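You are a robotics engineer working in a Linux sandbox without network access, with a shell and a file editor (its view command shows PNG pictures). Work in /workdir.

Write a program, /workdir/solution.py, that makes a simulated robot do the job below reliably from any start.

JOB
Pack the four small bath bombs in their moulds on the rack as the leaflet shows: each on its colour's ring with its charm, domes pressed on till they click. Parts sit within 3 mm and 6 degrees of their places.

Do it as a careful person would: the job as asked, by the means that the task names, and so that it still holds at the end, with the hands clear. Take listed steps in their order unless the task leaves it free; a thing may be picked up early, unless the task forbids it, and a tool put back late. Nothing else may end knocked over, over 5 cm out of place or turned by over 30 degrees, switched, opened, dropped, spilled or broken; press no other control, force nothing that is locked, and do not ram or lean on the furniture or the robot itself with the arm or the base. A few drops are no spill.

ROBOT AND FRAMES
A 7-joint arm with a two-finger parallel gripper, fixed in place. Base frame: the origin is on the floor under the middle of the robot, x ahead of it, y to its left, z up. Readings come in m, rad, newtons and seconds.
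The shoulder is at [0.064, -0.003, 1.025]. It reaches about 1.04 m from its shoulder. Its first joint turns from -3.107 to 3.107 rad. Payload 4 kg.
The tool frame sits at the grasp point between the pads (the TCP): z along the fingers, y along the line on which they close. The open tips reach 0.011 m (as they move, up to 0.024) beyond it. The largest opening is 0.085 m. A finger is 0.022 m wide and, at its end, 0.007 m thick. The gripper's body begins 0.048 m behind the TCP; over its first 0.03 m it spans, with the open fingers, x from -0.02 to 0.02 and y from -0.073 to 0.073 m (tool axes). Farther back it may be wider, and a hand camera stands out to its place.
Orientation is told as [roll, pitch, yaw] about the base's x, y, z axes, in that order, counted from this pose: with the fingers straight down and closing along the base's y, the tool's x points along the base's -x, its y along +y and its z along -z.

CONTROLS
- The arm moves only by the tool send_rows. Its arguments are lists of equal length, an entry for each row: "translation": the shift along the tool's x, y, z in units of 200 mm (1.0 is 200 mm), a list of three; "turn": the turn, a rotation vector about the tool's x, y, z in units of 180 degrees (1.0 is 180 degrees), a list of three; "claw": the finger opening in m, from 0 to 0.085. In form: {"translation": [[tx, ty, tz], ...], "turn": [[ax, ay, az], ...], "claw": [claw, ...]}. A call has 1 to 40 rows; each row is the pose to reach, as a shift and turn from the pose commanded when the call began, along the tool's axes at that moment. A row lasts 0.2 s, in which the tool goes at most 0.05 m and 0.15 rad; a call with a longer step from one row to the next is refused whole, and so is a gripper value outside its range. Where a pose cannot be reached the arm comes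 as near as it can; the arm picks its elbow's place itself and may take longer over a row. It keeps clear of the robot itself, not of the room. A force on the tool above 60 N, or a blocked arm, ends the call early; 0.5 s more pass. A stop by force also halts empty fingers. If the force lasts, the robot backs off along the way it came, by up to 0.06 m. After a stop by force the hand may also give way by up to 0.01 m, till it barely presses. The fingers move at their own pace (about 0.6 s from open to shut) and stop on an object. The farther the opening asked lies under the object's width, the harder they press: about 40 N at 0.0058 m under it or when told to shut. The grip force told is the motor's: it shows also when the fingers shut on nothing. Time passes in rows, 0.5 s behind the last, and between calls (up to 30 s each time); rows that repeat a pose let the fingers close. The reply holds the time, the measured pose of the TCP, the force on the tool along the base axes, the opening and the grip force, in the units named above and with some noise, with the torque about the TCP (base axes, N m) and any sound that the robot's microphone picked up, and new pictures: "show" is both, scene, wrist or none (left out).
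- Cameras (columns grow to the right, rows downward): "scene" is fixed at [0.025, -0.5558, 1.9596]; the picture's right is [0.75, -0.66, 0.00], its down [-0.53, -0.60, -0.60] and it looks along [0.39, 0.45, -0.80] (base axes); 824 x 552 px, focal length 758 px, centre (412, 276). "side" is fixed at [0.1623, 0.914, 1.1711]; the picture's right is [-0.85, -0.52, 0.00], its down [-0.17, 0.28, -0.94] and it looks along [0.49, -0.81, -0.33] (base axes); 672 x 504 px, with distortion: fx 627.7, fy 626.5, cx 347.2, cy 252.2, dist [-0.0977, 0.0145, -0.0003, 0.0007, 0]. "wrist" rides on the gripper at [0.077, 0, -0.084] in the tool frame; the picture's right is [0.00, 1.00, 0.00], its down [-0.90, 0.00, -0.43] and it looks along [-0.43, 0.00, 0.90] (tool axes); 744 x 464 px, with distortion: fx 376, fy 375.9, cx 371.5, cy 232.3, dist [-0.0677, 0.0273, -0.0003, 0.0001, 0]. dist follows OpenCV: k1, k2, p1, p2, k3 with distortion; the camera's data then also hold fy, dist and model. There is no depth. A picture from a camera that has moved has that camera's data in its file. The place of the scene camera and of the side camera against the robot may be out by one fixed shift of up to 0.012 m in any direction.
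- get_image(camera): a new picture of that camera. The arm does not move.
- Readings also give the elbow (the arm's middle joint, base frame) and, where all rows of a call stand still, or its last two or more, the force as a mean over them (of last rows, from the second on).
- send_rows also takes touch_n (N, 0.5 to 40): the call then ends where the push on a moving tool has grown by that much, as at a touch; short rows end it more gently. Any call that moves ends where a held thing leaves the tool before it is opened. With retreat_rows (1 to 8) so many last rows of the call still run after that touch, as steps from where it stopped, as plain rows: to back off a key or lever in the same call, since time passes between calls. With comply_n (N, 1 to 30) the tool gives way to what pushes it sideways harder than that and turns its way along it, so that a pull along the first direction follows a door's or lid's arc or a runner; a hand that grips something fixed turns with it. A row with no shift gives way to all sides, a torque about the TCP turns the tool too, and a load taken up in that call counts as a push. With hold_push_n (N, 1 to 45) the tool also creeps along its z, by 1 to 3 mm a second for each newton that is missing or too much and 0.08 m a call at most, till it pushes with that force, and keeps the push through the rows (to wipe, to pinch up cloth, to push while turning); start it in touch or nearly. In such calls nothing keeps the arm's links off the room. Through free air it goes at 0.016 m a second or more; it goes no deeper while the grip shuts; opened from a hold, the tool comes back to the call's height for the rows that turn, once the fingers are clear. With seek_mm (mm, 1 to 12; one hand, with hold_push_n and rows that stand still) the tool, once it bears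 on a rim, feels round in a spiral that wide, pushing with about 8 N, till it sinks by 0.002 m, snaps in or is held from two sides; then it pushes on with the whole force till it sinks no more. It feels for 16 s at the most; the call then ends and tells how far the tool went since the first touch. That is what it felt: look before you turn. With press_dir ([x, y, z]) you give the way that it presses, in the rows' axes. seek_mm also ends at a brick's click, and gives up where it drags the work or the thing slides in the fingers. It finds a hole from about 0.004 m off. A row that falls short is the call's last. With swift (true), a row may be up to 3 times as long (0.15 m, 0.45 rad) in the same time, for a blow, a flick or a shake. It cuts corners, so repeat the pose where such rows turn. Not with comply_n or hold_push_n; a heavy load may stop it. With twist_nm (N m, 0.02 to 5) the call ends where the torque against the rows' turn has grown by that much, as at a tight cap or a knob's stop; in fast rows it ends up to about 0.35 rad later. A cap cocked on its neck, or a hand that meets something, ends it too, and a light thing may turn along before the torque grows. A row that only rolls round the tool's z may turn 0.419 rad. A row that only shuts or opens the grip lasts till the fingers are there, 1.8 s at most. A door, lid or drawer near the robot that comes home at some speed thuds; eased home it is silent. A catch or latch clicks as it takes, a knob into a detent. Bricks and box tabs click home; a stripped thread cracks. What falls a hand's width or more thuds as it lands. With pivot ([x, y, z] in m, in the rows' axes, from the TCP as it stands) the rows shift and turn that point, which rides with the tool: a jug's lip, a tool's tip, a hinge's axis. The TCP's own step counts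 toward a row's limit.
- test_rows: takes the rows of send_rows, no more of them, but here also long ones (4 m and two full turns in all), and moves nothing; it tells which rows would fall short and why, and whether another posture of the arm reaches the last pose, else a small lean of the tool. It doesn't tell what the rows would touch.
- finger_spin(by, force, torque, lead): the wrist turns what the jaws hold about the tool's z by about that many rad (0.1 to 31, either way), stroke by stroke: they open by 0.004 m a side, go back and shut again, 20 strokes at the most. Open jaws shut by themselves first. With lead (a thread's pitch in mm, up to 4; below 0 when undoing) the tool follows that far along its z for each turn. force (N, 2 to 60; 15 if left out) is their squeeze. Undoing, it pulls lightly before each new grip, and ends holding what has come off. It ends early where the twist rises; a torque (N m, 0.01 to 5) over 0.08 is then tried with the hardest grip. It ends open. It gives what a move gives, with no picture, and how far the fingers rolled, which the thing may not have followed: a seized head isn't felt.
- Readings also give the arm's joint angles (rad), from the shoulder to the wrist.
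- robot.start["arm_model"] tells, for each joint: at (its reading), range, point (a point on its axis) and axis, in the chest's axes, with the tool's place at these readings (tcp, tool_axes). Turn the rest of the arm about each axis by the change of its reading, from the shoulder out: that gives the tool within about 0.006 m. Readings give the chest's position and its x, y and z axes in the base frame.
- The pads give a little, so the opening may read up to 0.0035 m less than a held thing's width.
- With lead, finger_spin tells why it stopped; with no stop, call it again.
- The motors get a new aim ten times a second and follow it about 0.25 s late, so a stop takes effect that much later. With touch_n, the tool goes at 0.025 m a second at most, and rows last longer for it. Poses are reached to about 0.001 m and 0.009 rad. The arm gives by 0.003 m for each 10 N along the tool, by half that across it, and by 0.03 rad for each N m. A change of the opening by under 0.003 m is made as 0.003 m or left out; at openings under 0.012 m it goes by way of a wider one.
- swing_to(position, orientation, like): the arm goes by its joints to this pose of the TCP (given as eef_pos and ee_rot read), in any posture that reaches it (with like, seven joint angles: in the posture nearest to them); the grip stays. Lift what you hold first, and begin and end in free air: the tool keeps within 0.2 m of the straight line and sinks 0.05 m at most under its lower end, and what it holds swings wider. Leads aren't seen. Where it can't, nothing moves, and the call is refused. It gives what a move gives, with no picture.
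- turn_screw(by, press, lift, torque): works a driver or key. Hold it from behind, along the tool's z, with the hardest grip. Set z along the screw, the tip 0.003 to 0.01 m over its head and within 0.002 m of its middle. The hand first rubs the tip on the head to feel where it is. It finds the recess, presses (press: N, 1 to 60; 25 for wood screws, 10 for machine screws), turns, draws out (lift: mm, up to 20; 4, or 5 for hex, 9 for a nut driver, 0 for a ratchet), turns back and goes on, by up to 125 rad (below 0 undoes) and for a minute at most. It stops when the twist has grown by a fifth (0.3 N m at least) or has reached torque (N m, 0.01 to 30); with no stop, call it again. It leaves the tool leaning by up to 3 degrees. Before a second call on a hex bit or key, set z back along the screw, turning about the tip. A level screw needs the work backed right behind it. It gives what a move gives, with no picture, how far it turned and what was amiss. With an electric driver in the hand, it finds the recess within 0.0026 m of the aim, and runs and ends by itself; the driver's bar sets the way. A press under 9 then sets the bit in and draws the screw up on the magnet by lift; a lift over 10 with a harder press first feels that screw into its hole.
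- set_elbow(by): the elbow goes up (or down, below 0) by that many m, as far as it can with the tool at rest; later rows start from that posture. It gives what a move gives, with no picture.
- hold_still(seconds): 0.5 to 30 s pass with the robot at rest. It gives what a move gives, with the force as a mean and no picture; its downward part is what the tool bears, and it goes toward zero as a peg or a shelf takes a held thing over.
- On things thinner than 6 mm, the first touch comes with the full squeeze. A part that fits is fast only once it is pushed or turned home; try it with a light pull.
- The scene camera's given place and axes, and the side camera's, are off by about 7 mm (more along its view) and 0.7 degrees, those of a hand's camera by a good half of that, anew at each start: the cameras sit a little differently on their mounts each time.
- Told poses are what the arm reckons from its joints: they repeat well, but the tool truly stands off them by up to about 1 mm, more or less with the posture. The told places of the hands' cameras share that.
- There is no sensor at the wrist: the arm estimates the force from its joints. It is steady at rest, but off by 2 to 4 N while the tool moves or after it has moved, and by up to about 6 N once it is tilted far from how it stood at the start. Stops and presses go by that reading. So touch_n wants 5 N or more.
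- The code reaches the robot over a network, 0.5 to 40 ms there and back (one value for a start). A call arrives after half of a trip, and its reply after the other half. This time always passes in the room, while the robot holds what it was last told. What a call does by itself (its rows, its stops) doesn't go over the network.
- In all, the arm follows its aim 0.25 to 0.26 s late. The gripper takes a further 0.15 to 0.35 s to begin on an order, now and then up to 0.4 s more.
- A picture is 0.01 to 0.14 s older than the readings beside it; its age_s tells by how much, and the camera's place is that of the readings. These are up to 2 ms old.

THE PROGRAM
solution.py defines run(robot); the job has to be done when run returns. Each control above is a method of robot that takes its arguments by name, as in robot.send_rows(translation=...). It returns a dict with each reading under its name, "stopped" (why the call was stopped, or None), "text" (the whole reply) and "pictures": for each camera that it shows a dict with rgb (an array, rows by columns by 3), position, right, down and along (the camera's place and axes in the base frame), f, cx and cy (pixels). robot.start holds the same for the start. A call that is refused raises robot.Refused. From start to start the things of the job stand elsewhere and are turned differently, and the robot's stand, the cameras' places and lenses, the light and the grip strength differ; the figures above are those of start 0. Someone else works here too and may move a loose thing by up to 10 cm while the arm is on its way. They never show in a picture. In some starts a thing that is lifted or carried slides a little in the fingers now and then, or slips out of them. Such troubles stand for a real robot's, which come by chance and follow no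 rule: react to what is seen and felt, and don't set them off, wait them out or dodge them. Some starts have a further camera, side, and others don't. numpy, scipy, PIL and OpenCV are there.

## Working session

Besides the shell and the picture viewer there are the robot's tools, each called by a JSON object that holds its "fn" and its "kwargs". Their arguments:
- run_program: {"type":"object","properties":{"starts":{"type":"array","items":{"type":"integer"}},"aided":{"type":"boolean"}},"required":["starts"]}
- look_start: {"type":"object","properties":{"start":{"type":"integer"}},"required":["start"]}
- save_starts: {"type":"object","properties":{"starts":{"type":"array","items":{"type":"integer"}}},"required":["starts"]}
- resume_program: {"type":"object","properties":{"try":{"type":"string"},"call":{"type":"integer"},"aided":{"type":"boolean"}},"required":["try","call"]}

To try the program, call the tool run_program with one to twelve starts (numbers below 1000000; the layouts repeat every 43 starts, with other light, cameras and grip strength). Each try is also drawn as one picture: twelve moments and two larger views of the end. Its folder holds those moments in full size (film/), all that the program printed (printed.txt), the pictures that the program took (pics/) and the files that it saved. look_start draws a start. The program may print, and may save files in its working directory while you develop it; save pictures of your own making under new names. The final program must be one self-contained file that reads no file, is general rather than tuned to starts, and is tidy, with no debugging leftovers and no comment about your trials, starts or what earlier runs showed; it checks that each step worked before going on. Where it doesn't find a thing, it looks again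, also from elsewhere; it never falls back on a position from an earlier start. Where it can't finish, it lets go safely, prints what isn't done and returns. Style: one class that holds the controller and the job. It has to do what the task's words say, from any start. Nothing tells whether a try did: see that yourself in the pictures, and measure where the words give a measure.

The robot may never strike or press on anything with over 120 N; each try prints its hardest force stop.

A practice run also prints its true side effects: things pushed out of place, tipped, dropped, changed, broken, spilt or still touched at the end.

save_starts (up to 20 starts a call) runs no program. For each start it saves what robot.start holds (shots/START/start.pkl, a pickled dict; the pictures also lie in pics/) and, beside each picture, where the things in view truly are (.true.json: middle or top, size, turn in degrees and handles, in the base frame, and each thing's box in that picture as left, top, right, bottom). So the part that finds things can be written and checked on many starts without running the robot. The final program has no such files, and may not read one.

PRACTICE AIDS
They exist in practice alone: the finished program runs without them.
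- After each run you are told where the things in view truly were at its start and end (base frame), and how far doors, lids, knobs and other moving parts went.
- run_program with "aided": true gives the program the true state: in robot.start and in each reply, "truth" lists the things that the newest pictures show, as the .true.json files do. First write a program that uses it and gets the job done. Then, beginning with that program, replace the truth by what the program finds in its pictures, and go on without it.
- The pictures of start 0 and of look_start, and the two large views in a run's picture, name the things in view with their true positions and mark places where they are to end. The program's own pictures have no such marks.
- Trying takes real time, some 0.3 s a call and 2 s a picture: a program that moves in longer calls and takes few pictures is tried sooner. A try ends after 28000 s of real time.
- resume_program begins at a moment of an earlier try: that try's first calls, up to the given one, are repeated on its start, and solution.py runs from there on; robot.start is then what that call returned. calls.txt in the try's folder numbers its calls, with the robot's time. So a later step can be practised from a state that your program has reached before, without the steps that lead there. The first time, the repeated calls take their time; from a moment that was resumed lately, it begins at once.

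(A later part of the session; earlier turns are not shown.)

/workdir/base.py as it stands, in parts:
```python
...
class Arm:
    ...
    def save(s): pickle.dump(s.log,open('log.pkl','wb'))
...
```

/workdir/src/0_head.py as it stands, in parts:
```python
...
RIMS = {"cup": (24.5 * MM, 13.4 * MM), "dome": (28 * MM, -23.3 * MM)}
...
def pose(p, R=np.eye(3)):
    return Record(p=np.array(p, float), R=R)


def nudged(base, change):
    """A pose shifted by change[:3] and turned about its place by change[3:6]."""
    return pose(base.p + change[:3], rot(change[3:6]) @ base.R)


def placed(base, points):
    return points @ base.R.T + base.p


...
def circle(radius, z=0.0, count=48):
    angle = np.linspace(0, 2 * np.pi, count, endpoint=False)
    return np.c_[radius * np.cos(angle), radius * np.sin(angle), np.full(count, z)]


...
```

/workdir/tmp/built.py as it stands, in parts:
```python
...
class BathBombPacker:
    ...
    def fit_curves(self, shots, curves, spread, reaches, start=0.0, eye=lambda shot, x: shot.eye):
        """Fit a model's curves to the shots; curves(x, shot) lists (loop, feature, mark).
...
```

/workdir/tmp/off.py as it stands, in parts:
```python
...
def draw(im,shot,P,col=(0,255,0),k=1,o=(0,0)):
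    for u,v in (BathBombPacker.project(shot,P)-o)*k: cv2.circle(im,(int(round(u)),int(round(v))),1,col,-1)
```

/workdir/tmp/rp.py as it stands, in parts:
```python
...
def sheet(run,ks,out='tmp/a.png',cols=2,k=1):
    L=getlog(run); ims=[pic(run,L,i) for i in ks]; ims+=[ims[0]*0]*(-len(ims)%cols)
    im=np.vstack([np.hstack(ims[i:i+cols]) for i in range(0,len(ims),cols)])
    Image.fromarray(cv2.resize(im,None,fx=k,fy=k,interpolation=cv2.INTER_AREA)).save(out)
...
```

{"fn": "run_program", "kwargs": {"starts": [3,38], "aided": true}}

```text
start 3: the program ran to its end; ended at 1050 s after 348 calls; force stops 0; side effects: none; picture: runs/014_start3/film.png
truly, at the start (base frame, m): mould rack middle [0.591, 0.102, 0.749], turned -90.0 degrees; mould cup middle [0.529, -0.06, 0.758], turned -90.0 degrees; small pink bath ball middle [0.543, 0.346, 0.767], turned -91.0 degrees; red heart charm middle [0.479, 0.419, 0.756], turned -91.0 degrees; mould cup middle [0.529, -0.147, 0.758], turned -90.0 degrees; small yellow bath ball middle [0.547, 0.494, 0.767], turned -91.0 degrees; purple flower charm middle [0.477, 0.351, 0.756], turned -91.0 degrees; mould cup middle [0.53, -0.234, 0.758], turned -90.0 degrees; small green bath ball middle [0.541, 0.272, 0.767], turned -91.0 degrees; orange star charm middle [0.482, 0.487, 0.756], turned -91.0 degrees; mould cup middle [0.513, -0.318, 0.758], turned -23.0 degrees; small blue bath ball middle [0.545, 0.42, 0.767], turned -91.0 degrees; teal fish charm middle [0.475, 0.283, 0.756], turned -91.0 degrees; mould dome middle [0.615, -0.059, 0.769], turned -90.0 degrees; mould dome middle [0.615, -0.146, 0.769], turned -90.0 degrees; mould dome middle [0.616, -0.233, 0.769], turned -90.0 degrees
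truly, at the end (base frame, m): mould rack middle [0.591, 0.102, 0.749], turned -90.0 degrees; mould cup middle [0.642, 0.066, 0.778], turned 11.0 degrees; small pink bath ball middle [0.634, 0.146, 0.782], turned 117.0 degrees; red heart charm middle [0.634, 0.146, 0.806], turned -44.0 degrees; mould cup middle [0.633, 0.145, 0.765], turned 107.0 degrees; small yellow bath ball middle [0.629, 0.054, 0.782], turned -61.0 degrees; purple flower charm middle [0.611, 0.037, 0.786], turned -35.0 degrees; mould cup middle [0.549, 0.059, 0.765], turned 108.0 degrees; small green bath ball middle [0.548, 0.145, 0.782], turned 164.0 degrees; orange star charm middle [0.548, 0.144, 0.806], turned -162.0 degrees; mould cup middle [0.548, 0.144, 0.765], turned 175.0 degrees; small blue bath ball middle [0.548, 0.059, 0.782], turned 104.0 degrees; teal fish charm middle [0.549, 0.058, 0.806], turned -87.0 degrees; mould dome middle [0.62, 0.044, 0.788], turned 63.0 degrees; mould dome middle [0.722, 0.147, 0.765], turned 38.0 degrees; mould dome middle [0.599, -0.007, 0.779], turned 159.0 degrees
stock [510.8,603.5,739.6] tray [517.5,385.5,749.6]
324   960 stock [690.8,103.5,739.6] tray [517.5,385.5,749.6]
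326   969 stock [530.8,-396.5,739.6] tray [517.5,385.5,749.6]
328   974 stock [690.8,-146.5,739.6] tray [517.5,385.5,749.6]
328   974 !! FAILED dome blue
328   974 BRING dome green
330   980 stock [547.5,146.3,739.6] tray [517.5,385.5,749.6]
332   986 stock [560.8,-186.5,739.6] tray [517.5,385.5,749.6]
334   996 stock [530.8,373.5,739.6] tray [516.3,385.8,749.7]
336  1003 stock [530.8,103.5,739.6] tray [516.3,385.8,749.7]
338  1010 stock [510.8,603.5,739.6] tray [517.5,385.7,749.7]
340  1022 stock [690.8,103.5,739.6] tray [517.5,385.7,749.7]
342  1031 stock [530.8,-396.5,739.6] tray [517.5,385.7,749.7]
344  1037 stock [690.8,-146.5,739.6] tray [517.5,385.7,749.7]
344  1037 !! FAILED dome green
345  1039     claw 85.0 85.2 0.0
345  1039   home
Not done: dome on the pink ring, dome on the yellow ring, dome on the green ring, dome on the blue ring
EVENTS
 53   164   misplacement cup 0.71 [-0.3,0.1,1.0] 4.3
157   452 stock [547.9,60.2,739.6] tray [517.7,385.9,749.6]
159   462 stock [560.6,-186.6,739.6] tray [517.7,385.9,749.6]
161   472 stock [530.6,373.4,739.6] tray [517.3,386.1,749.6]
202   577   misplacement dome 0.83 [1.5,1.0,-1.7] 1.5
204   585   at grasp False None none dome [635.3,61.5,796.9] t1.5 | err [0.3,2.5,-2.1] t0
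205   587   ! pick failed dome
207   593   inspect False 2 dome [635.4,62.0,796.9] t1.5 | err [0.4,3.0,-2.1] t0 none
209   599 stock [635.4,62.0,739.6] tray [517.3,386.1,749.6]
216   620   set down False [0.0,-0.3,30.3]
218   624   set down False [0.0,-0.3,30.0]
220   628   set down False [0.9,0.3,30.4]
226   642   misplacement dome 0.95 [2.0,1.1,-1.7] 1.6
229   651   ! pick failed dome
231   656   inspect False 2 dome [636.0,61.9,796.9] t1.6 | err [-6.0,-22.1,-4.1] t37 none
233   662 stock [636.0,61.9,739.6] tray [517.3,386.1,749.6]
240   684   set down False [0.3,0.3,35.4]
241   686   in hand [0.0,0.0,0.0] 0.0 none dome [633.5,59.8,858.1] t0.5 | err [3.5,1.8,-2.9] t38
242   687   set down False [0.6,-0.8,57.6]
243   689   in hand [0.0,0.0,0.0] 0.0 none dome [632.8,60.4,858.5] t0.0 | err [2.8,2.4,-3.5] t35
244   690   set down False [-0.3,-0.3,55.7]
245   692   in hand [0.0,0.0,0.0] 0.0 none dome [633.0,60.4,858.9] t0.0 | err [3.0,1.4,-4.1] t32
254   713   press False
257   720   ! pick failed dome
259   725   inspect False 2 dome [634.0,60.2,798.7] t1.1 | err [18.0,16.2,6.7] t63 none
packed 12 calls 349 pics 210 time 1049.5

start 38: the program ran to its end; ended at 642 s after 216 calls; force stops 0; side effects: none; picture: runs/014_start38/film.png
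truly, at the start (base frame, m): mould rack middle [0.705, -0.051, 0.749], turned -91.0 degrees; mould cup middle [0.619, -0.21, 0.758], turned -90.0 degrees; small pink bath ball middle [0.645, 0.196, 0.767], turned -89.0 degrees; red heart charm middle [0.578, 0.266, 0.756], turned -89.0 degrees; mould cup middle [0.619, -0.297, 0.758], turned -90.0 degrees; small yellow bath ball middle [0.643, 0.344, 0.767], turned -89.0 degrees; purple flower charm middle [0.579, 0.198, 0.756], turned -89.0 degrees; mould cup middle [0.619, -0.384, 0.758], turned -90.0 degrees; small green bath ball middle [0.647, 0.122, 0.767], turned -89.0 degrees; orange star charm middle [0.578, 0.334, 0.756], turned -89.0 degrees; mould cup middle [0.619, -0.471, 0.758], turned -90.0 degrees; small blue bath ball middle [0.644, 0.27, 0.767], turned -89.0 degrees; teal fish charm middle [0.58, 0.129, 0.756], turned -89.0 degrees; mould dome middle [0.705, -0.21, 0.769], turned -90.0 degrees; mould dome middle [0.705, -0.297, 0.769], turned -90.0 degrees; mould dome middle [0.705, -0.384, 0.769], turned -90.0 degrees
truly, at the end (base frame, m): mould rack middle [0.626, -0.03, 0.749], turned -104.0 degrees; mould cup middle [0.679, 0.001, 0.765], turned 92.0 degrees; small pink bath ball middle [0.678, 0.001, 0.782], turned 137.0 degrees; red heart charm middle [0.578, 0.266, 0.756], turned -89.0 degrees; mould cup middle [0.656, -0.083, 0.765], turned 135.0 degrees; small yellow bath ball middle [0.657, -0.083, 0.782], turned 17.0 degrees; purple flower charm middle [0.58, 0.198, 0.756], turned -89.0 degrees; mould cup middle [0.594, 0.022, 0.765], turned 90.0 degrees; small green bath ball middle [0.594, 0.022, 0.782], turned 121.0 degrees; orange star charm middle [0.578, 0.334, 0.756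], turned -89.0 degrees; mould cup middle [0.574, -0.061, 0.765], turned 34.0 degrees; small blue bath ball middle [0.648, 0.271, 0.767], turned 121.0 degrees; teal fish charm middle [0.581, 0.13, 0.756], turned -89.0 degrees; mould dome middle [0.705, -0.21, 0.769], turned -90.0 degrees; mould dome middle [0.705, -0.297, 0.769], turned -90.0 degrees; mould dome middle [0.705, -0.384, 0.769], turned -90.0 degrees
 [-0.7,0.1,1.3] 1.1 support=0.87 sure=1.00 blue ball [647.9,269.6,821.8] t1.5 | err [-0.1,-1.4,-1.2] t2
197   588     guarded free [0.3,0.0,-0.5] [ 3.1 -0.4  2.8]
198   590     guarded free [-0.1,-0.1,2.5] [1.4 0.  4.9]
198   590   set down True [-0.2,-0.1,-0.5]
199   592     claw 55.0 55.2 0.0
202   601   inspect True 2 blue ball [647.8,270.4,766.7] t0.7 | err [-0.2,-0.6,-0.3] t0 support=0.91 sure=1.00
202   601   plan cost 15.0 w 46.0 spare 14.0 lean 1->0 seated False lift 0 tc 15.0 cpu 2.7
204   609     guarded free [-0.3,0.4,0.7] [2.4 1.3 3.4]
204   609   at grasp True [-0.0,0.1,0.6] support=0.94 sure=1.00 blue ball [647.8,270.4,766.7] t0.7 | err [-0.2,-0.6,-0.3] t0
205   611     claw 40.5 45.6 22.2
206   613   in hand [0.1,0.0,-0.7] 0.9 support=0.92 sure=1.00 blue ball [647.5,269.7,822.8] t1.2 | err [-0.5,-0.3,-0.2] t1
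207   616     guarded free [0.1,-0.4,-0.4] [ 3.  -0.9  0. ]
208   618     guarded free [-0.0,0.6,3.7] [ 1.2 -0.4  5.3]
208   618   set down True [-0.0,0.7,0.7]
209   620     claw 55.0 55.6 0.1
212   630   inspect True 2 blue ball [647.3,271.1,766.9] t0.5 | err [-0.7,0.1,-0.1] t0 support=0.88 sure=1.00
212   630 !! FAILED ball blue
213   631     claw 85.0 85.3 0.0
213   631   home
Not done: ball on the blue ring, charm on the pink ring, charm on the yellow ring, charm on the green ring, charm on the blue ring, dome on the pink ring, dome on the yellow ring, dome on the green ring, dome on the blue ring
EVENTS
 29   111   misplacement cup 0.67 [1.8,0.1,-0.9] 0.1
107   334   plan cost 15.0 w 46.0 spare 14.0 lean 0->0 seated False lift 0 tc 15.0 cpu 2.6
117   360   plan cost 15.0 w 46.0 spare 14.0 lean 0->0 seated False lift 0 tc 15.0 cpu 2.7
127   392   plan cost 15.0 w 46.0 spare 14.0 lean 1->0 seated False lift 0 tc 15.0 cpu 2.6
137   420   plan cost 15.0 w 46.0 spare 14.0 lean 0->0 seated False lift 0 tc 15.0 cpu 2.4
148   450   plan cost 15.0 w 46.0 spare 14.0 lean 1->0 seated False lift 0 tc 15.0 cpu 2.3
158   479   plan cost 15.0 w 46.0 spare 14.0 lean 1->0 seated False lift 0 tc 15.0 cpu 2.6
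168   511   plan cost 15.0 w 46.0 spare 14.0 lean 1->0 seated False lift 0 tc 15.0 cpu 2.6
180   540   plan cost 15.0 w 46.0 spare 14.0 lean 1->0 seated False lift 0 tc 15.0 cpu 2.6
192   569   plan cost 15.0 w 46.0 spare 14.0 lean 1->0 seated False lift 0 tc 15.0 cpu 2.6
202   601   plan cost 15.0 w 46.0 spare 14.0 lean 1->0 seated False lift 0 tc 15.0 cpu 2.7
212   630 !! FAILED ball blue
213   631   home
packed 7 calls 217 pics 95 time 642.0
```

```bash
cd /workdir; grep -v "guarded free\|claw" runs/014_start3/printed.txt | awk '$1>=112 && $1<=226' | cut -c1-160
```

```text
113   335   inspect True 2 blue ball [548.1,60.0,782.4] t0.5 | err [0.1,1.0,0.4] t0 support=0.80 sure=1.00
113   335   misplacement blue ball 0.28 [0.2,0.1,0.8] 0.5
113   335 BRING ball green
115   341   inspect True 2 green ball [541.4,273.6,767.2] t0.4 | err [0.4,1.6,0.2] t0 support=0.86 sure=1.00
115   341   plan cost 3.1 w 46.0 spare 14.0 lean 0->0 seated True lift 0 tc 0.0 cpu 3.3
117   351   at grasp True [-0.7,0.6,0.3] support=0.94 sure=1.00 green ball [541.4,273.6,767.2] t0.4 | err [0.4,1.6,0.2] t0
119   357   in hand [0.3,0.2,-0.1] 1.0 support=0.95 sure=1.00 green ball [548.3,145.8,837.1] t1.0 | err [0.3,1.8,0.1] t1
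121   362     guarded TOUCH [0.3,0.4,3.8] [-1.  -0.3 -0.3]
121   362   set down True [0.3,0.4,0.8]
125   371   inspect True 2 green ball [548.2,146.3,782.8] t0.5 | err [0.2,1.3,0.8] t0 support=0.74 sure=1.00
125   371   misplacement green ball 0.49 [0.7,0.5,1.2] 0.5
125   371 BRING charm yellow
128   380   inspect True 3 flower [476.9,352.5,755.4] t0.7 y-31 | err [-0.1,1.5,-0.6] t0 y-91 misfit=0.31 support=0.98 lead=0.31
128   380   plan cost 2.4 w 25.5 spare 14.0 lean 1->0 seated True lift 0 tc 0.0 cpu 0.7
130   387   at grasp True [-0.4,0.3,0.2] misfit=0.25 support=1.00 lead=1.00 flower [476.9,352.5,755.4] t0.7 y-31 | err [-0.1,1.5,-0.6] t0 y-91
132   395   in hand [0.5,0.4,-0.7] 2.0 misfit=0.14 support=1.00 lead=1.00 flower [633.8,59.4,831.4] t2.2 y150 | err [-0.2,1.4,0.4] t1 y90
136   401   set down True [1.5,-0.0,0.2]
140   412   inspect True 2 flower [635.3,60.8,806.0] t1.4 y150 | err [0.3,1.8,0.0] t0 y90 misfit=0.29 support=1.00 lead=1.00
140   412   misplacement flower 0.48 [1.4,0.1,0.4] 1.4
140   412 BRING charm pink
143   422   inspect True 3 heart [479.1,420.5,755.0] t0.5 y-92 | err [0.1,1.5,-1.0] t0 y-91 misfit=0.49 support=0.92 lead=0.33
143   422   plan cost 2.7 w 21.4 spare 14.0 lean 1->0 seated True lift 0 tc 0.0 cpu 0.5
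145   427   at grasp True [-0.0,0.1,0.9] misfit=1.20 support=0.68 lead=1.00 heart [479.1,420.5,755.0] t0.5 y-92 | err [0.1,1.5,-1.0] t0 y-91
147   432   in hand [0.1,0.3,-1.6] 1.1 misfit=1.81 support=0.58 lead=1.00 heart [633.9,147.5,833.8] t1.1 y-89 | err [0.9,1.5,0.8] t1 y-91
151   438   set down True [0.7,0.3,0.3]
155   447   inspect True 2 heart [634.7,145.9,805.8] t2.2 y-91 | err [1.7,1.9,-0.2] t0 y-91 misfit=0.39 support=0.96 lead=1.00
155   447   misplacement heart 0.49 [1.3,-0.8,0.2] 2.5
155   447 BRING charm blue
157   452 stock [547.9,60.2,739.6] tray [517.7,385.9,749.6]
157   452       dome [616.1,-231.9,769.4] t0.3 | err [0.1,1.1,0.4] t0
157   452       dome [615.5,-144.4,768.7] t0.2 | err [0.5,1.6,-0.3] t0
157   452       dome [614.8,-57.2,768.8] t0.1 | err [-0.2,1.8,-0.2] t0
159   462 stock [560.6,-186.6,739.6] tray [517.7,385.9,749.6]
159   462       dome [615.3,-145.0,768.6] t0.1 | err [0.3,1.0,-0.4] t0
159   462       dome [615.9,-232.1,768.6] t0.1 | err [-0.1,0.9,-0.4] t0
159   462       dome [616.8,-318.9,768.5] t0.4 | err [0.8,-85.9,-0.5] t0
159   462       dome [614.4,-57.5,768.4] t0.7 | err [-0.6,1.5,-0.6] t0
161   472 stock [530.6,373.4,739.6] tray [517.3,386.1,749.6]
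161   472       star [480.1,488.3,755.8] t2.3 y53 | err [-1.9,1.3,-0.2] t0 y-91
161   472       fish [475.1,284.6,756.1] t2.1 y-92 | err [-0.9,1.6,0.1] t0 y-91
164   482   inspect True 3 fish [475.2,284.2,754.9] t1.4 y-92 | err [-0.8,1.2,-1.1] t0 y-91 misfit=0.26 support=1.00 lead=0.40
164   482   plan cost 2.9 w 15.5 spare 14.0 lean 1->0 seated True lift 0 tc 0.0 cpu 0.6
166   488   at grasp True [-0.0,-0.0,1.1] misfit=0.51 support=0.93 lead=1.00 fish [475.2,284.2,754.9] t1.4 y-92 | err [-0.8,1.2,-1.1] t0 y-91
168   492   in hand [-0.1,-0.3,-1.1] 1.7 misfit=0.91 support=0.74 lead=1.00 fish [547.8,59.5,831.6] t1.7 y-89 | err [-0.2,1.5,-0.4] t2 y-87
171   497     guarded TOUCH [0.7,0.1,3.2] [-3.   0.2  0.1]
171   497   set down True [0.7,0.0,0.2]
175   505   inspect True 2 fish [548.7,59.4,805.6] t2.7 y-87 | err [-0.3,1.4,-0.4] t0 y-87 misfit=0.21 support=1.00 lead=1.00
175   505   misplacement fish 0.6 [0.9,-0.5,-0.0] 3.6
175   505 BRING charm green
178   517   inspect True 3 star [479.6,488.4,755.9] t0.9 y53 | err [-2.4,1.4,-0.1] t0 y-92 misfit=0.54 support=0.92 lead=0.54
178   517   plan cost 1.9 w 24.1 spare 14.0 lean 1->0 seated True lift 0 tc 0.0 cpu 0.6
180   522   at grasp True [0.1,1.2,1.0] misfit=0.53 support=0.88 lead=1.00 star [479.6,488.4,755.9] t0.9 y53 | err [-2.4,1.4,-0.1] t0 y-92
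182   527   in hand [1.0,0.0,-0.9] 3.0 misfit=0.33 support=0.94 lead=1.00 star [548.9,146.4,834.5] t2.8 y-18 | err [-0.1,3.4,0.5] t1 y-162
184   531   set down True [0.9,0.3,0.6]
188   539   inspect True 2 star [547.7,146.2,806.2] t1.0 y-18 | err [-0.3,2.2,0.2] t0 y-162 misfit=0.27 support=0.96 lead=1.00
188   539   misplacement star 0.24 [0.1,0.4,0.6] 1.0
188   539 BRING dome yellow
190   546   inspect True 2 dome [614.2,-57.9,769.5] t0.3 | err [-0.8,1.1,0.5] t0 support=0.81
190   546   plan cost 0.1 w 58.0 spare 14.0 lean 0->0 seated True lift 0 tc 0.0 cpu 0.5
192   553   at grasp True [0.5,0.2,-0.1] support=0.97 dome [614.2,-57.9,769.5] t0.3 | err [-0.8,1.1,0.5] t0
194   559   in hand [-1.0,0.2,3.3] 2.1 support=0.90 dome [633.7,59.8,855.0] t2.1 | err [-0.3,0.8,-3.0] t0
198   566   set down True [-0.1,-0.3,-2.8]
202   577   inspect True 2 dome [635.3,61.5,796.9] t1.5 | err [0.3,2.5,-2.1] t0 support=0.61
202   577   misplacement dome 0.83 [1.5,1.0,-1.7] 1.5
202   577   plan cost 0.4 w 58.0 spare 14.0 lean 1->0 seated True lift 0 tc 0.0 cpu 0.7
204   585   at grasp False None none dome [635.3,61.5,796.9] t1.5 | err [0.3,2.5,-2.1] t0
205   587   ! pick failed dome
207   593   inspect False 2 dome [635.4,62.0,796.9] t1.5 | err [0.4,3.0,-2.1] t0 none
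209   599 stock [635.4,62.0,739.6] tray [517.3,386.1,749.6]
209   599       dome [615.3,-145.0,768.6] t0.1 | err [0.3,1.0,-0.4] t0
209   599       dome [615.9,-232.1,768.6] t0.1 | err [-0.1,0.9,-0.4] t0
211   607   inspect True 2 dome [615.3,-145.1,769.1] t0.2 | err [0.3,0.9,0.1] t0 support=0.91
211   607   plan cost 0.1 w 58.0 spare 14.0 lean 0->0 seated True lift 0 tc 0.0 cpu 0.3
213   613   at grasp True [0.2,0.3,-0.0] support=0.99 dome [615.3,-145.1,769.1] t0.2 | err [0.3,0.9,0.1] t0
215   617   in hand [-1.2,0.4,2.9] 2.4 support=0.93 dome [633.3,60.4,855.8] t2.2 | err [-0.7,0.4,-3.2] t0
215   617   rack True [-0.6,-0.5,0.0]
216   620     guarded TOUCH [0.2,-0.3,18.3] [-0.9 -0.6 -0.3]
216   620   set down False [0.0,-0.3,30.3]
217   621   in hand [0.3,0.0,0.6] 0.5 support=0.90 dome [632.9,60.6,858.0] t0.3 | err [-0.1,0.6,-4.0] t2
218   624     guarded TOUCH [0.1,-0.3,18.0] [ 0.9 -0.6 -0.4]
218   624   set down False [0.0,-0.3,30.0]
219   625   in hand [0.2,0.3,-0.7] 0.8 support=0.93 dome [633.2,60.6,859.7] t0.8 | err [-0.8,0.6,-3.3] t2
220   628     guarded TOUCH [0.9,0.4,18.4] [-0.5 -0.9 -1.1]
220   628   set down False [0.9,0.3,30.4]
221   630   in hand [-0.2,0.1,-0.4] 2.0 support=0.93 dome [632.7,60.2,858.9] t1.9 | err [-0.3,1.2,-3.1] t1
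222   632     guarded TOUCH [0.7,-0.2,18.5] [ 0.1 -2.7  0.3]
222   632   set down True [0.6,-0.2,30.5]
226   642   inspect True 2 dome [635.3,61.3,796.9] t1.6 | err [0.3,1.3,-2.1] t0 support=0.60
226   642   misplacement dome 0.95 [2.0,1.1,-1.7] 1.6
226   642   plan cost 0.4 w 58.0 spare 14.0 lean 2->0 seated True lift 0 tc 0.0 cpu 0.6
157   452 stock [547.9,60.2,739.6] tray [517.7,385.9,749.6]
159   462 stock [560.6,-186.6,739.6] tray [517.7,385.9,749.6]
161   472 stock [530.6,373.4,739.6] tray [517.3,386.1,749.6]
202   577   misplacement dome 0.83 [1.5,1.0,-1.7] 1.5
204   585   at grasp False None none dome [635.3,61.5,796.9] t1.5 | err [0.3,2.5,-2.1] t0
205   587   ! pick failed dome
207   593   inspect False 2 dome [635.4,62.0,796.9] t1.5 | err [0.4,3.0,-2.1] t0 none
209   599 stock [635.4,62.0,739.6] tray [517.3,386.1,749.6]
216   620   set down False [0.0,-0.3,30.3]
218   624   set down False [0.0,-0.3,30.0]
220   628   set down False [0.9,0.3,30.4]
226   642   misplacement dome 0.95 [2.0,1.1,-1.7] 1.6
```

```bash
cd /workdir; grep -v "guarded free\|claw" runs/014_start38/printed.txt | awk '$1>=0 && $1<=107' | cut -c1-150 | grep -v "at grasp True\|in hand\|set down True\|guarded" | head -75
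```

```text
  0     0   home
  5    26   rack True [3.8,0.6,0.0]
  6    29   rack True [3.0,-1.6,0.0]
  7    33   rack True [0.3,-5.3,0.0]
  8    37   rack True [-5.9,-1.4,0.0]
 11    45   feel True [0.3,0.3,-0.5] lean 0 [2.  1.2 1.6]
 12    46 rack [704.7,-51.1,757.7] -90.5 table 739.7 mount [-2.5,1.2,4.7,-5.0,0.5,-3.4] white [164. 159. 144.] leaflet [747.1,157.9,801.5]
 14    56 stock [674.7,-341.1,739.7] tray None
 14    56       cup [618.1,-211.0,758.6] t1.0 | err [-0.9,-1.0,0.6] t0
 14    56       cup [618.5,-297.1,757.6] t1.7 | err [-0.5,-0.1,-0.4] t0
 14    56       cup [618.9,-471.0,758.0] t1.8 | err [-0.1,0.0,0.0] t0
 14    56       cup [618.8,-384.0,758.0] t1.9 | err [-0.2,-0.0,0.0] t0
 14    56       dome [705.2,-471.1,768.7] t0.2 | err [0.2,-87.1,-0.3] t0
 14    56       dome [705.2,-384.1,768.6] t0.5 | err [0.2,-0.1,-0.4] t0
 14    56       dome [704.3,-210.2,769.0] t0.4 | err [-0.7,-0.2,-0.0] t0
 14    56       dome [704.8,-296.7,768.2] t0.4 | err [-0.2,0.3,-0.8] t0
 16    68 stock [644.7,218.9,739.7] tray [618.5,231.1,749.7]
 16    68       pink ball [644.9,195.6,766.6] t0.9 | err [-0.1,-0.4,-0.4] t0
 16    68       yellow ball [642.2,343.1,767.1] t0.1 | err [-0.8,-0.9,0.1] t0
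 16    68       green ball [646.5,121.5,767.3] t0.3 | err [-0.5,-0.5,0.3] t0
 16    68       blue ball [643.5,269.1,767.1] t0.1 | err [-0.5,-0.9,0.1] t0
 16    68       heart [578.0,262.5,763.8] t52.1 y37 | err [0.0,-3.5,7.8] t0 y-89
 16    68       flower [578.9,197.3,755.4] t3.4 y91 | err [-0.1,-0.7,-0.6] t0 y-89
 16    68       fish [579.9,128.7,755.4] t5.1 y-89 | err [-0.1,-0.3,-0.6] t0 y-89
 16    68 BRING cup pink
 18    78   inspect True 2 cup [619.2,-210.1,757.5] t0.1 | err [0.2,-0.1,-0.5] t0 support=0.85
 18    78   plan cost 0.1 w 57.0 spare 14.0 lean 0->0 seated True lift 0 tc 0.0 cpu 0.4
 22    93   rack True [-80.0,19.9,0.0]
 23    96   rack True [0.8,0.5,0.0]
 29   111   inspect True 2 cup [679.5,0.5,763.8] t0.1 | err [0.5,-0.5,-1.2] t0 support=0.77
 29   111   misplacement cup 0.67 [1.8,0.1,-0.9] 0.1
 29   111 BRING cup yellow
 31   117   inspect True 2 cup [618.6,-297.1,758.2] t0.7 | err [-0.4,-0.1,0.2] t0 support=1.00
 31   117   plan cost 0.1 w 57.0 spare 14.0 lean 1->0 seated True lift 0 tc 0.0 cpu 0.4
 41   145   inspect True 2 cup [656.9,-82.9,764.8] t0.8 | err [0.9,0.1,-0.2] t0 support=0.89
 41   145   misplacement cup 0.15 [0.4,-0.2,0.1] 0.8
 41   145 BRING cup green
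 43   151   inspect True 2 cup [618.8,-383.8,758.0] t1.0 | err [-0.2,0.2,-0.0] t0 support=0.94
 43   151   plan cost 0.1 w 57.0 spare 14.0 lean 1->0 seated True lift 0 tc 0.0 cpu 0.3
 55   179   inspect True 2 cup [593.7,22.2,765.5] t2.2 | err [-0.3,0.2,0.5] t0 support=0.92
 55   179   misplacement cup 0.42 [-0.6,0.7,0.8] 2.2
 55   179 BRING cup blue
 57   186   inspect True 2 cup [618.8,-470.9,758.8] t0.2 | err [-0.2,0.1,0.8] t0 support=0.98
 57   186   plan cost 0.5 w 57.0 spare 14.0 lean 8->7 seated True lift 0 tc 0.0 cpu 0.2
 67   211   inspect True 2 cup [574.2,-61.5,765.7] t0.3 | err [0.2,-0.5,0.7] t0 support=0.94
 67   211   misplacement cup 0.43 [0.8,0.0,1.0] 0.3
 67   211 BRING ball pink
 69   217   inspect True 2 pink ball [645.0,195.4,767.2] t0.7 | err [0.0,-0.6,0.2] t0 support=0.86 sure=1.00
 69   217   plan cost 1.6 w 46.0 spare 14.0 lean 1->0 seated True lift 0 tc 0.0 cpu 2.1
 79   251   inspect True 2 pink ball [678.8,0.9,781.6] t1.1 | err [0.8,-0.1,-0.4] t0 support=0.80 sure=1.00
 79   251   misplacement pink ball 0.46 [1.4,0.1,-0.1] 1.1
 79   251 BRING ball yellow
 81   258   inspect True 2 yellow ball [642.6,343.1,767.3] t0.3 | err [-0.4,-0.9,0.3] t0 support=0.99 sure=1.00
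 81   258   plan cost 2.8 w 46.0 spare 14.0 lean 0->0 seated True lift 0 tc 0.0 cpu 2.2
 91   288   inspect True 2 yellow ball [657.6,-83.1,781.4] t1.2 | err [0.6,-0.1,-0.6] t0 support=0.76 sure=1.00
 91   288   misplacement yellow ball 0.35 [0.9,-0.5,-0.3] 1.2
 91   288 BRING ball green
 93   294   inspect True 2 green ball [646.6,121.5,766.8] t1.0 | err [-0.4,-0.5,-0.2] t0 support=0.83 sure=1.00
 93   294   plan cost 4.3 w 46.0 spare 14.0 lean 1->0 seated True lift 0 tc 0.0 cpu 3.5
105   326   inspect True 2 green ball [594.2,21.6,782.3] t1.0 | err [0.2,-0.4,0.3] t0 support=0.67 sure=1.00
105   326   misplacement green ball 0.22 [0.1,0.1,0.7] 1.0
105   326 BRING ball blue
107   334   inspect True 2 blue ball [643.7,269.4,766.7] t0.3 | err [-0.3,-0.6,-0.3] t0 support=0.89 sure=1.00
107   334   plan cost 15.0 w 46.0 spare 14.0 lean 0->0 seated False lift 0 tc 15.0 cpu 2.6
 29   111   misplacement cup 0.67 [1.8,0.1,-0.9] 0.1
107   334   plan cost 15.0 w 46.0 spare 14.0 lean 0->0 seated False lift 0 tc 15.0 cpu 2.6
```

```bash
cd /workdir; python -c "
from tmp.rp import *
sheet('014_start3',(147,194,201,202,204,168))"
```

```text
(no output)
```

View /workdir/tmp/a.png

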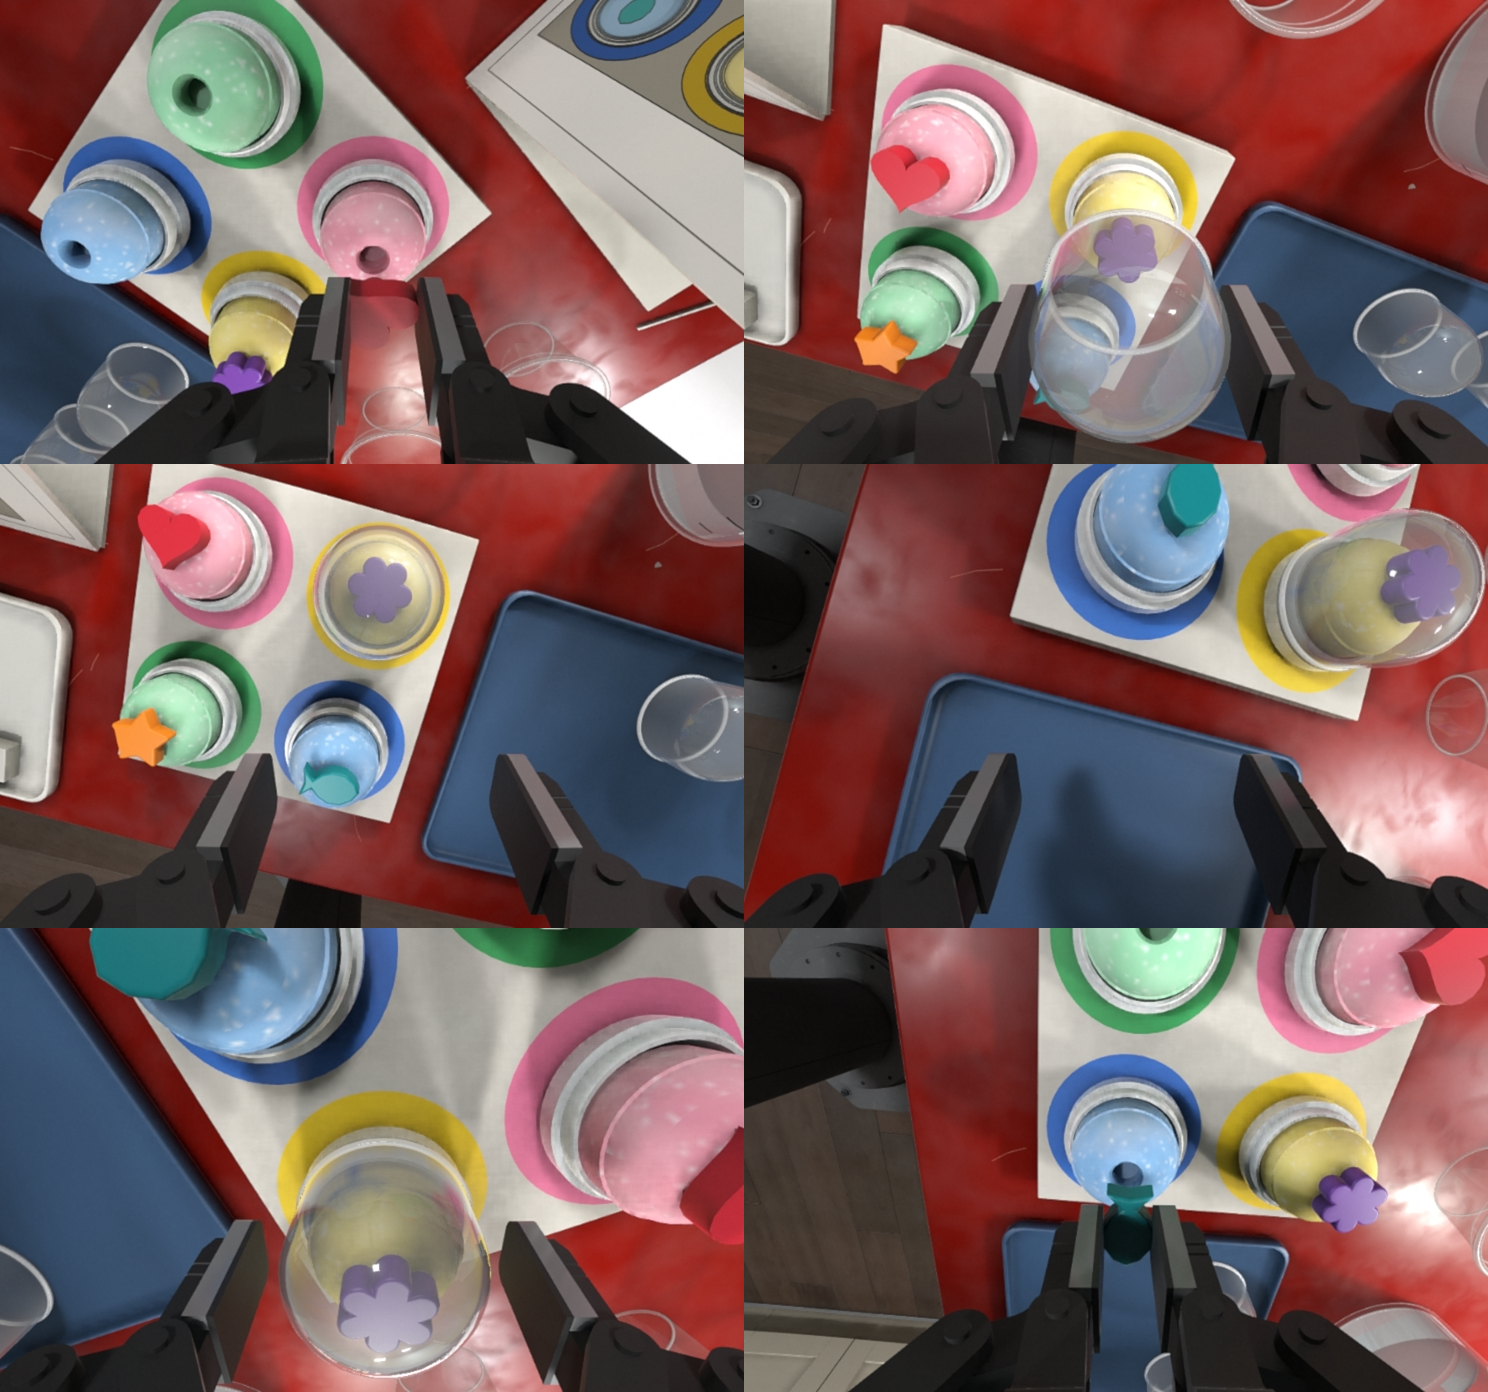

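```bash
cd /workdir; cat > tmp/t14.py <<'E'
from tmp.t11 import *
run='014_start3'
for kind,K in (('dome',(189,190,192)),('dome',(210,211,213)),('cup',(17,18,20))):
    b,S=at(run,K); t=min([t for t in S[-1].truth if kind in t['name']],key=lambda t:np.linalg.norm(t['centre']-b.tool.p)); g=pose(np.add(t['centre'],[0,.0013,0]))
    for W in (S,S[:2],S[2:]):
        r,z=RIMS[kind]
        x,sup=b.fit_curves(W,lambda x,_:[(placed(nudged(g,x),circle(r+x[6],z,72)),'pale','ridge')],[.003,.003,.003 if len(W)>1 else 1e-5,.001,.001,.001,.002],(7,4,3,2))
        print(kind,len(W),(x*1e3).round(2),sup)
ims=[]
for k in (192,194,215):
    b,(s,)=at(run,[k]); t=min([t for t in s.truth if 'dome' in t['name']],key=lambda t:np.linalg.norm(t['centre']-b.tool.p)); g=pose(np.add(t['centre'],[0,.0013,0])); print(b.tool.p,t)
    im=cv2.resize(s.raw,None,fx=3,fy=3,interpolation=cv2.INTER_CUBIC); draw(im,s,placed(g,circle(*RIMS['dome'],72)),(255,0,0),3,(-1/3,-1/3)); ims.append(im[560:1360,850:1450])
Image.fromarray(np.hstack(ims)).save('tmp/a.png')
E
python -m tmp.t14
```

```text
dome 3 [-0.46  0.02  0.28  0.16 -0.43  0.   -0.12] 0.8240740740740741
dome 2 [-0.75 -0.15  0.58  0.12 -0.23 -0.   -0.16] 0.8125
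dome 1 [-0.12  0.07 -0.    0.19  0.01 -0.    0.03] 0.9722222222222222
dome 3 [ 0.35 -0.3  -0.07  0.2   0.03 -0.    0.04] 0.9398148148148148
dome 2 [ 0.27 -0.32  0.16  0.15  0.02 -0.    0.  ] 0.9166666666666666
dome 1 [ 0.38 -0.13 -0.    0.05  0.    0.    0.01] 0.9722222222222222
cup 3 [-0.84  0.29  0.83 -0.29 -0.13 -0.   -0.26] 0.9444444444444444
cup 2 [-0.8   0.26  0.87 -0.05  0.04 -0.   -0.19] 0.9652777777777778
cup 1 [-0.27  0.71  0.   -0.13 -0.39  0.   -0.08] 1.0
[ 0.614222   -0.05843276  0.77585503] {'name': 'mould dome', 'centre': [0.615, -0.059, 0.769], 'size': [0.058, 0.058, 0.05], 'yaw': -90.0, 'tilt': 0, 'foot_top_z': [0.744, 0.794]}
[0.63395897 0.06049781 0.86490017] {'name': 'mould dome', 'centre': [0.634, 0.059, 0.858], 'size': [0.058, 0.058, 0.05], 'yaw': 152.0, 'tilt': 0, 'foot_top_z': [0.833, 0.884]}
[0.63395029 0.06107677 0.86466378] {'name': 'mould dome', 'centre': [0.634, 0.06, 0.859], 'size': [0.058, 0.058, 0.05], 'yaw': -134.0, 'tilt': 0, 'foot_top_z': [0.833, 0.884]}
```

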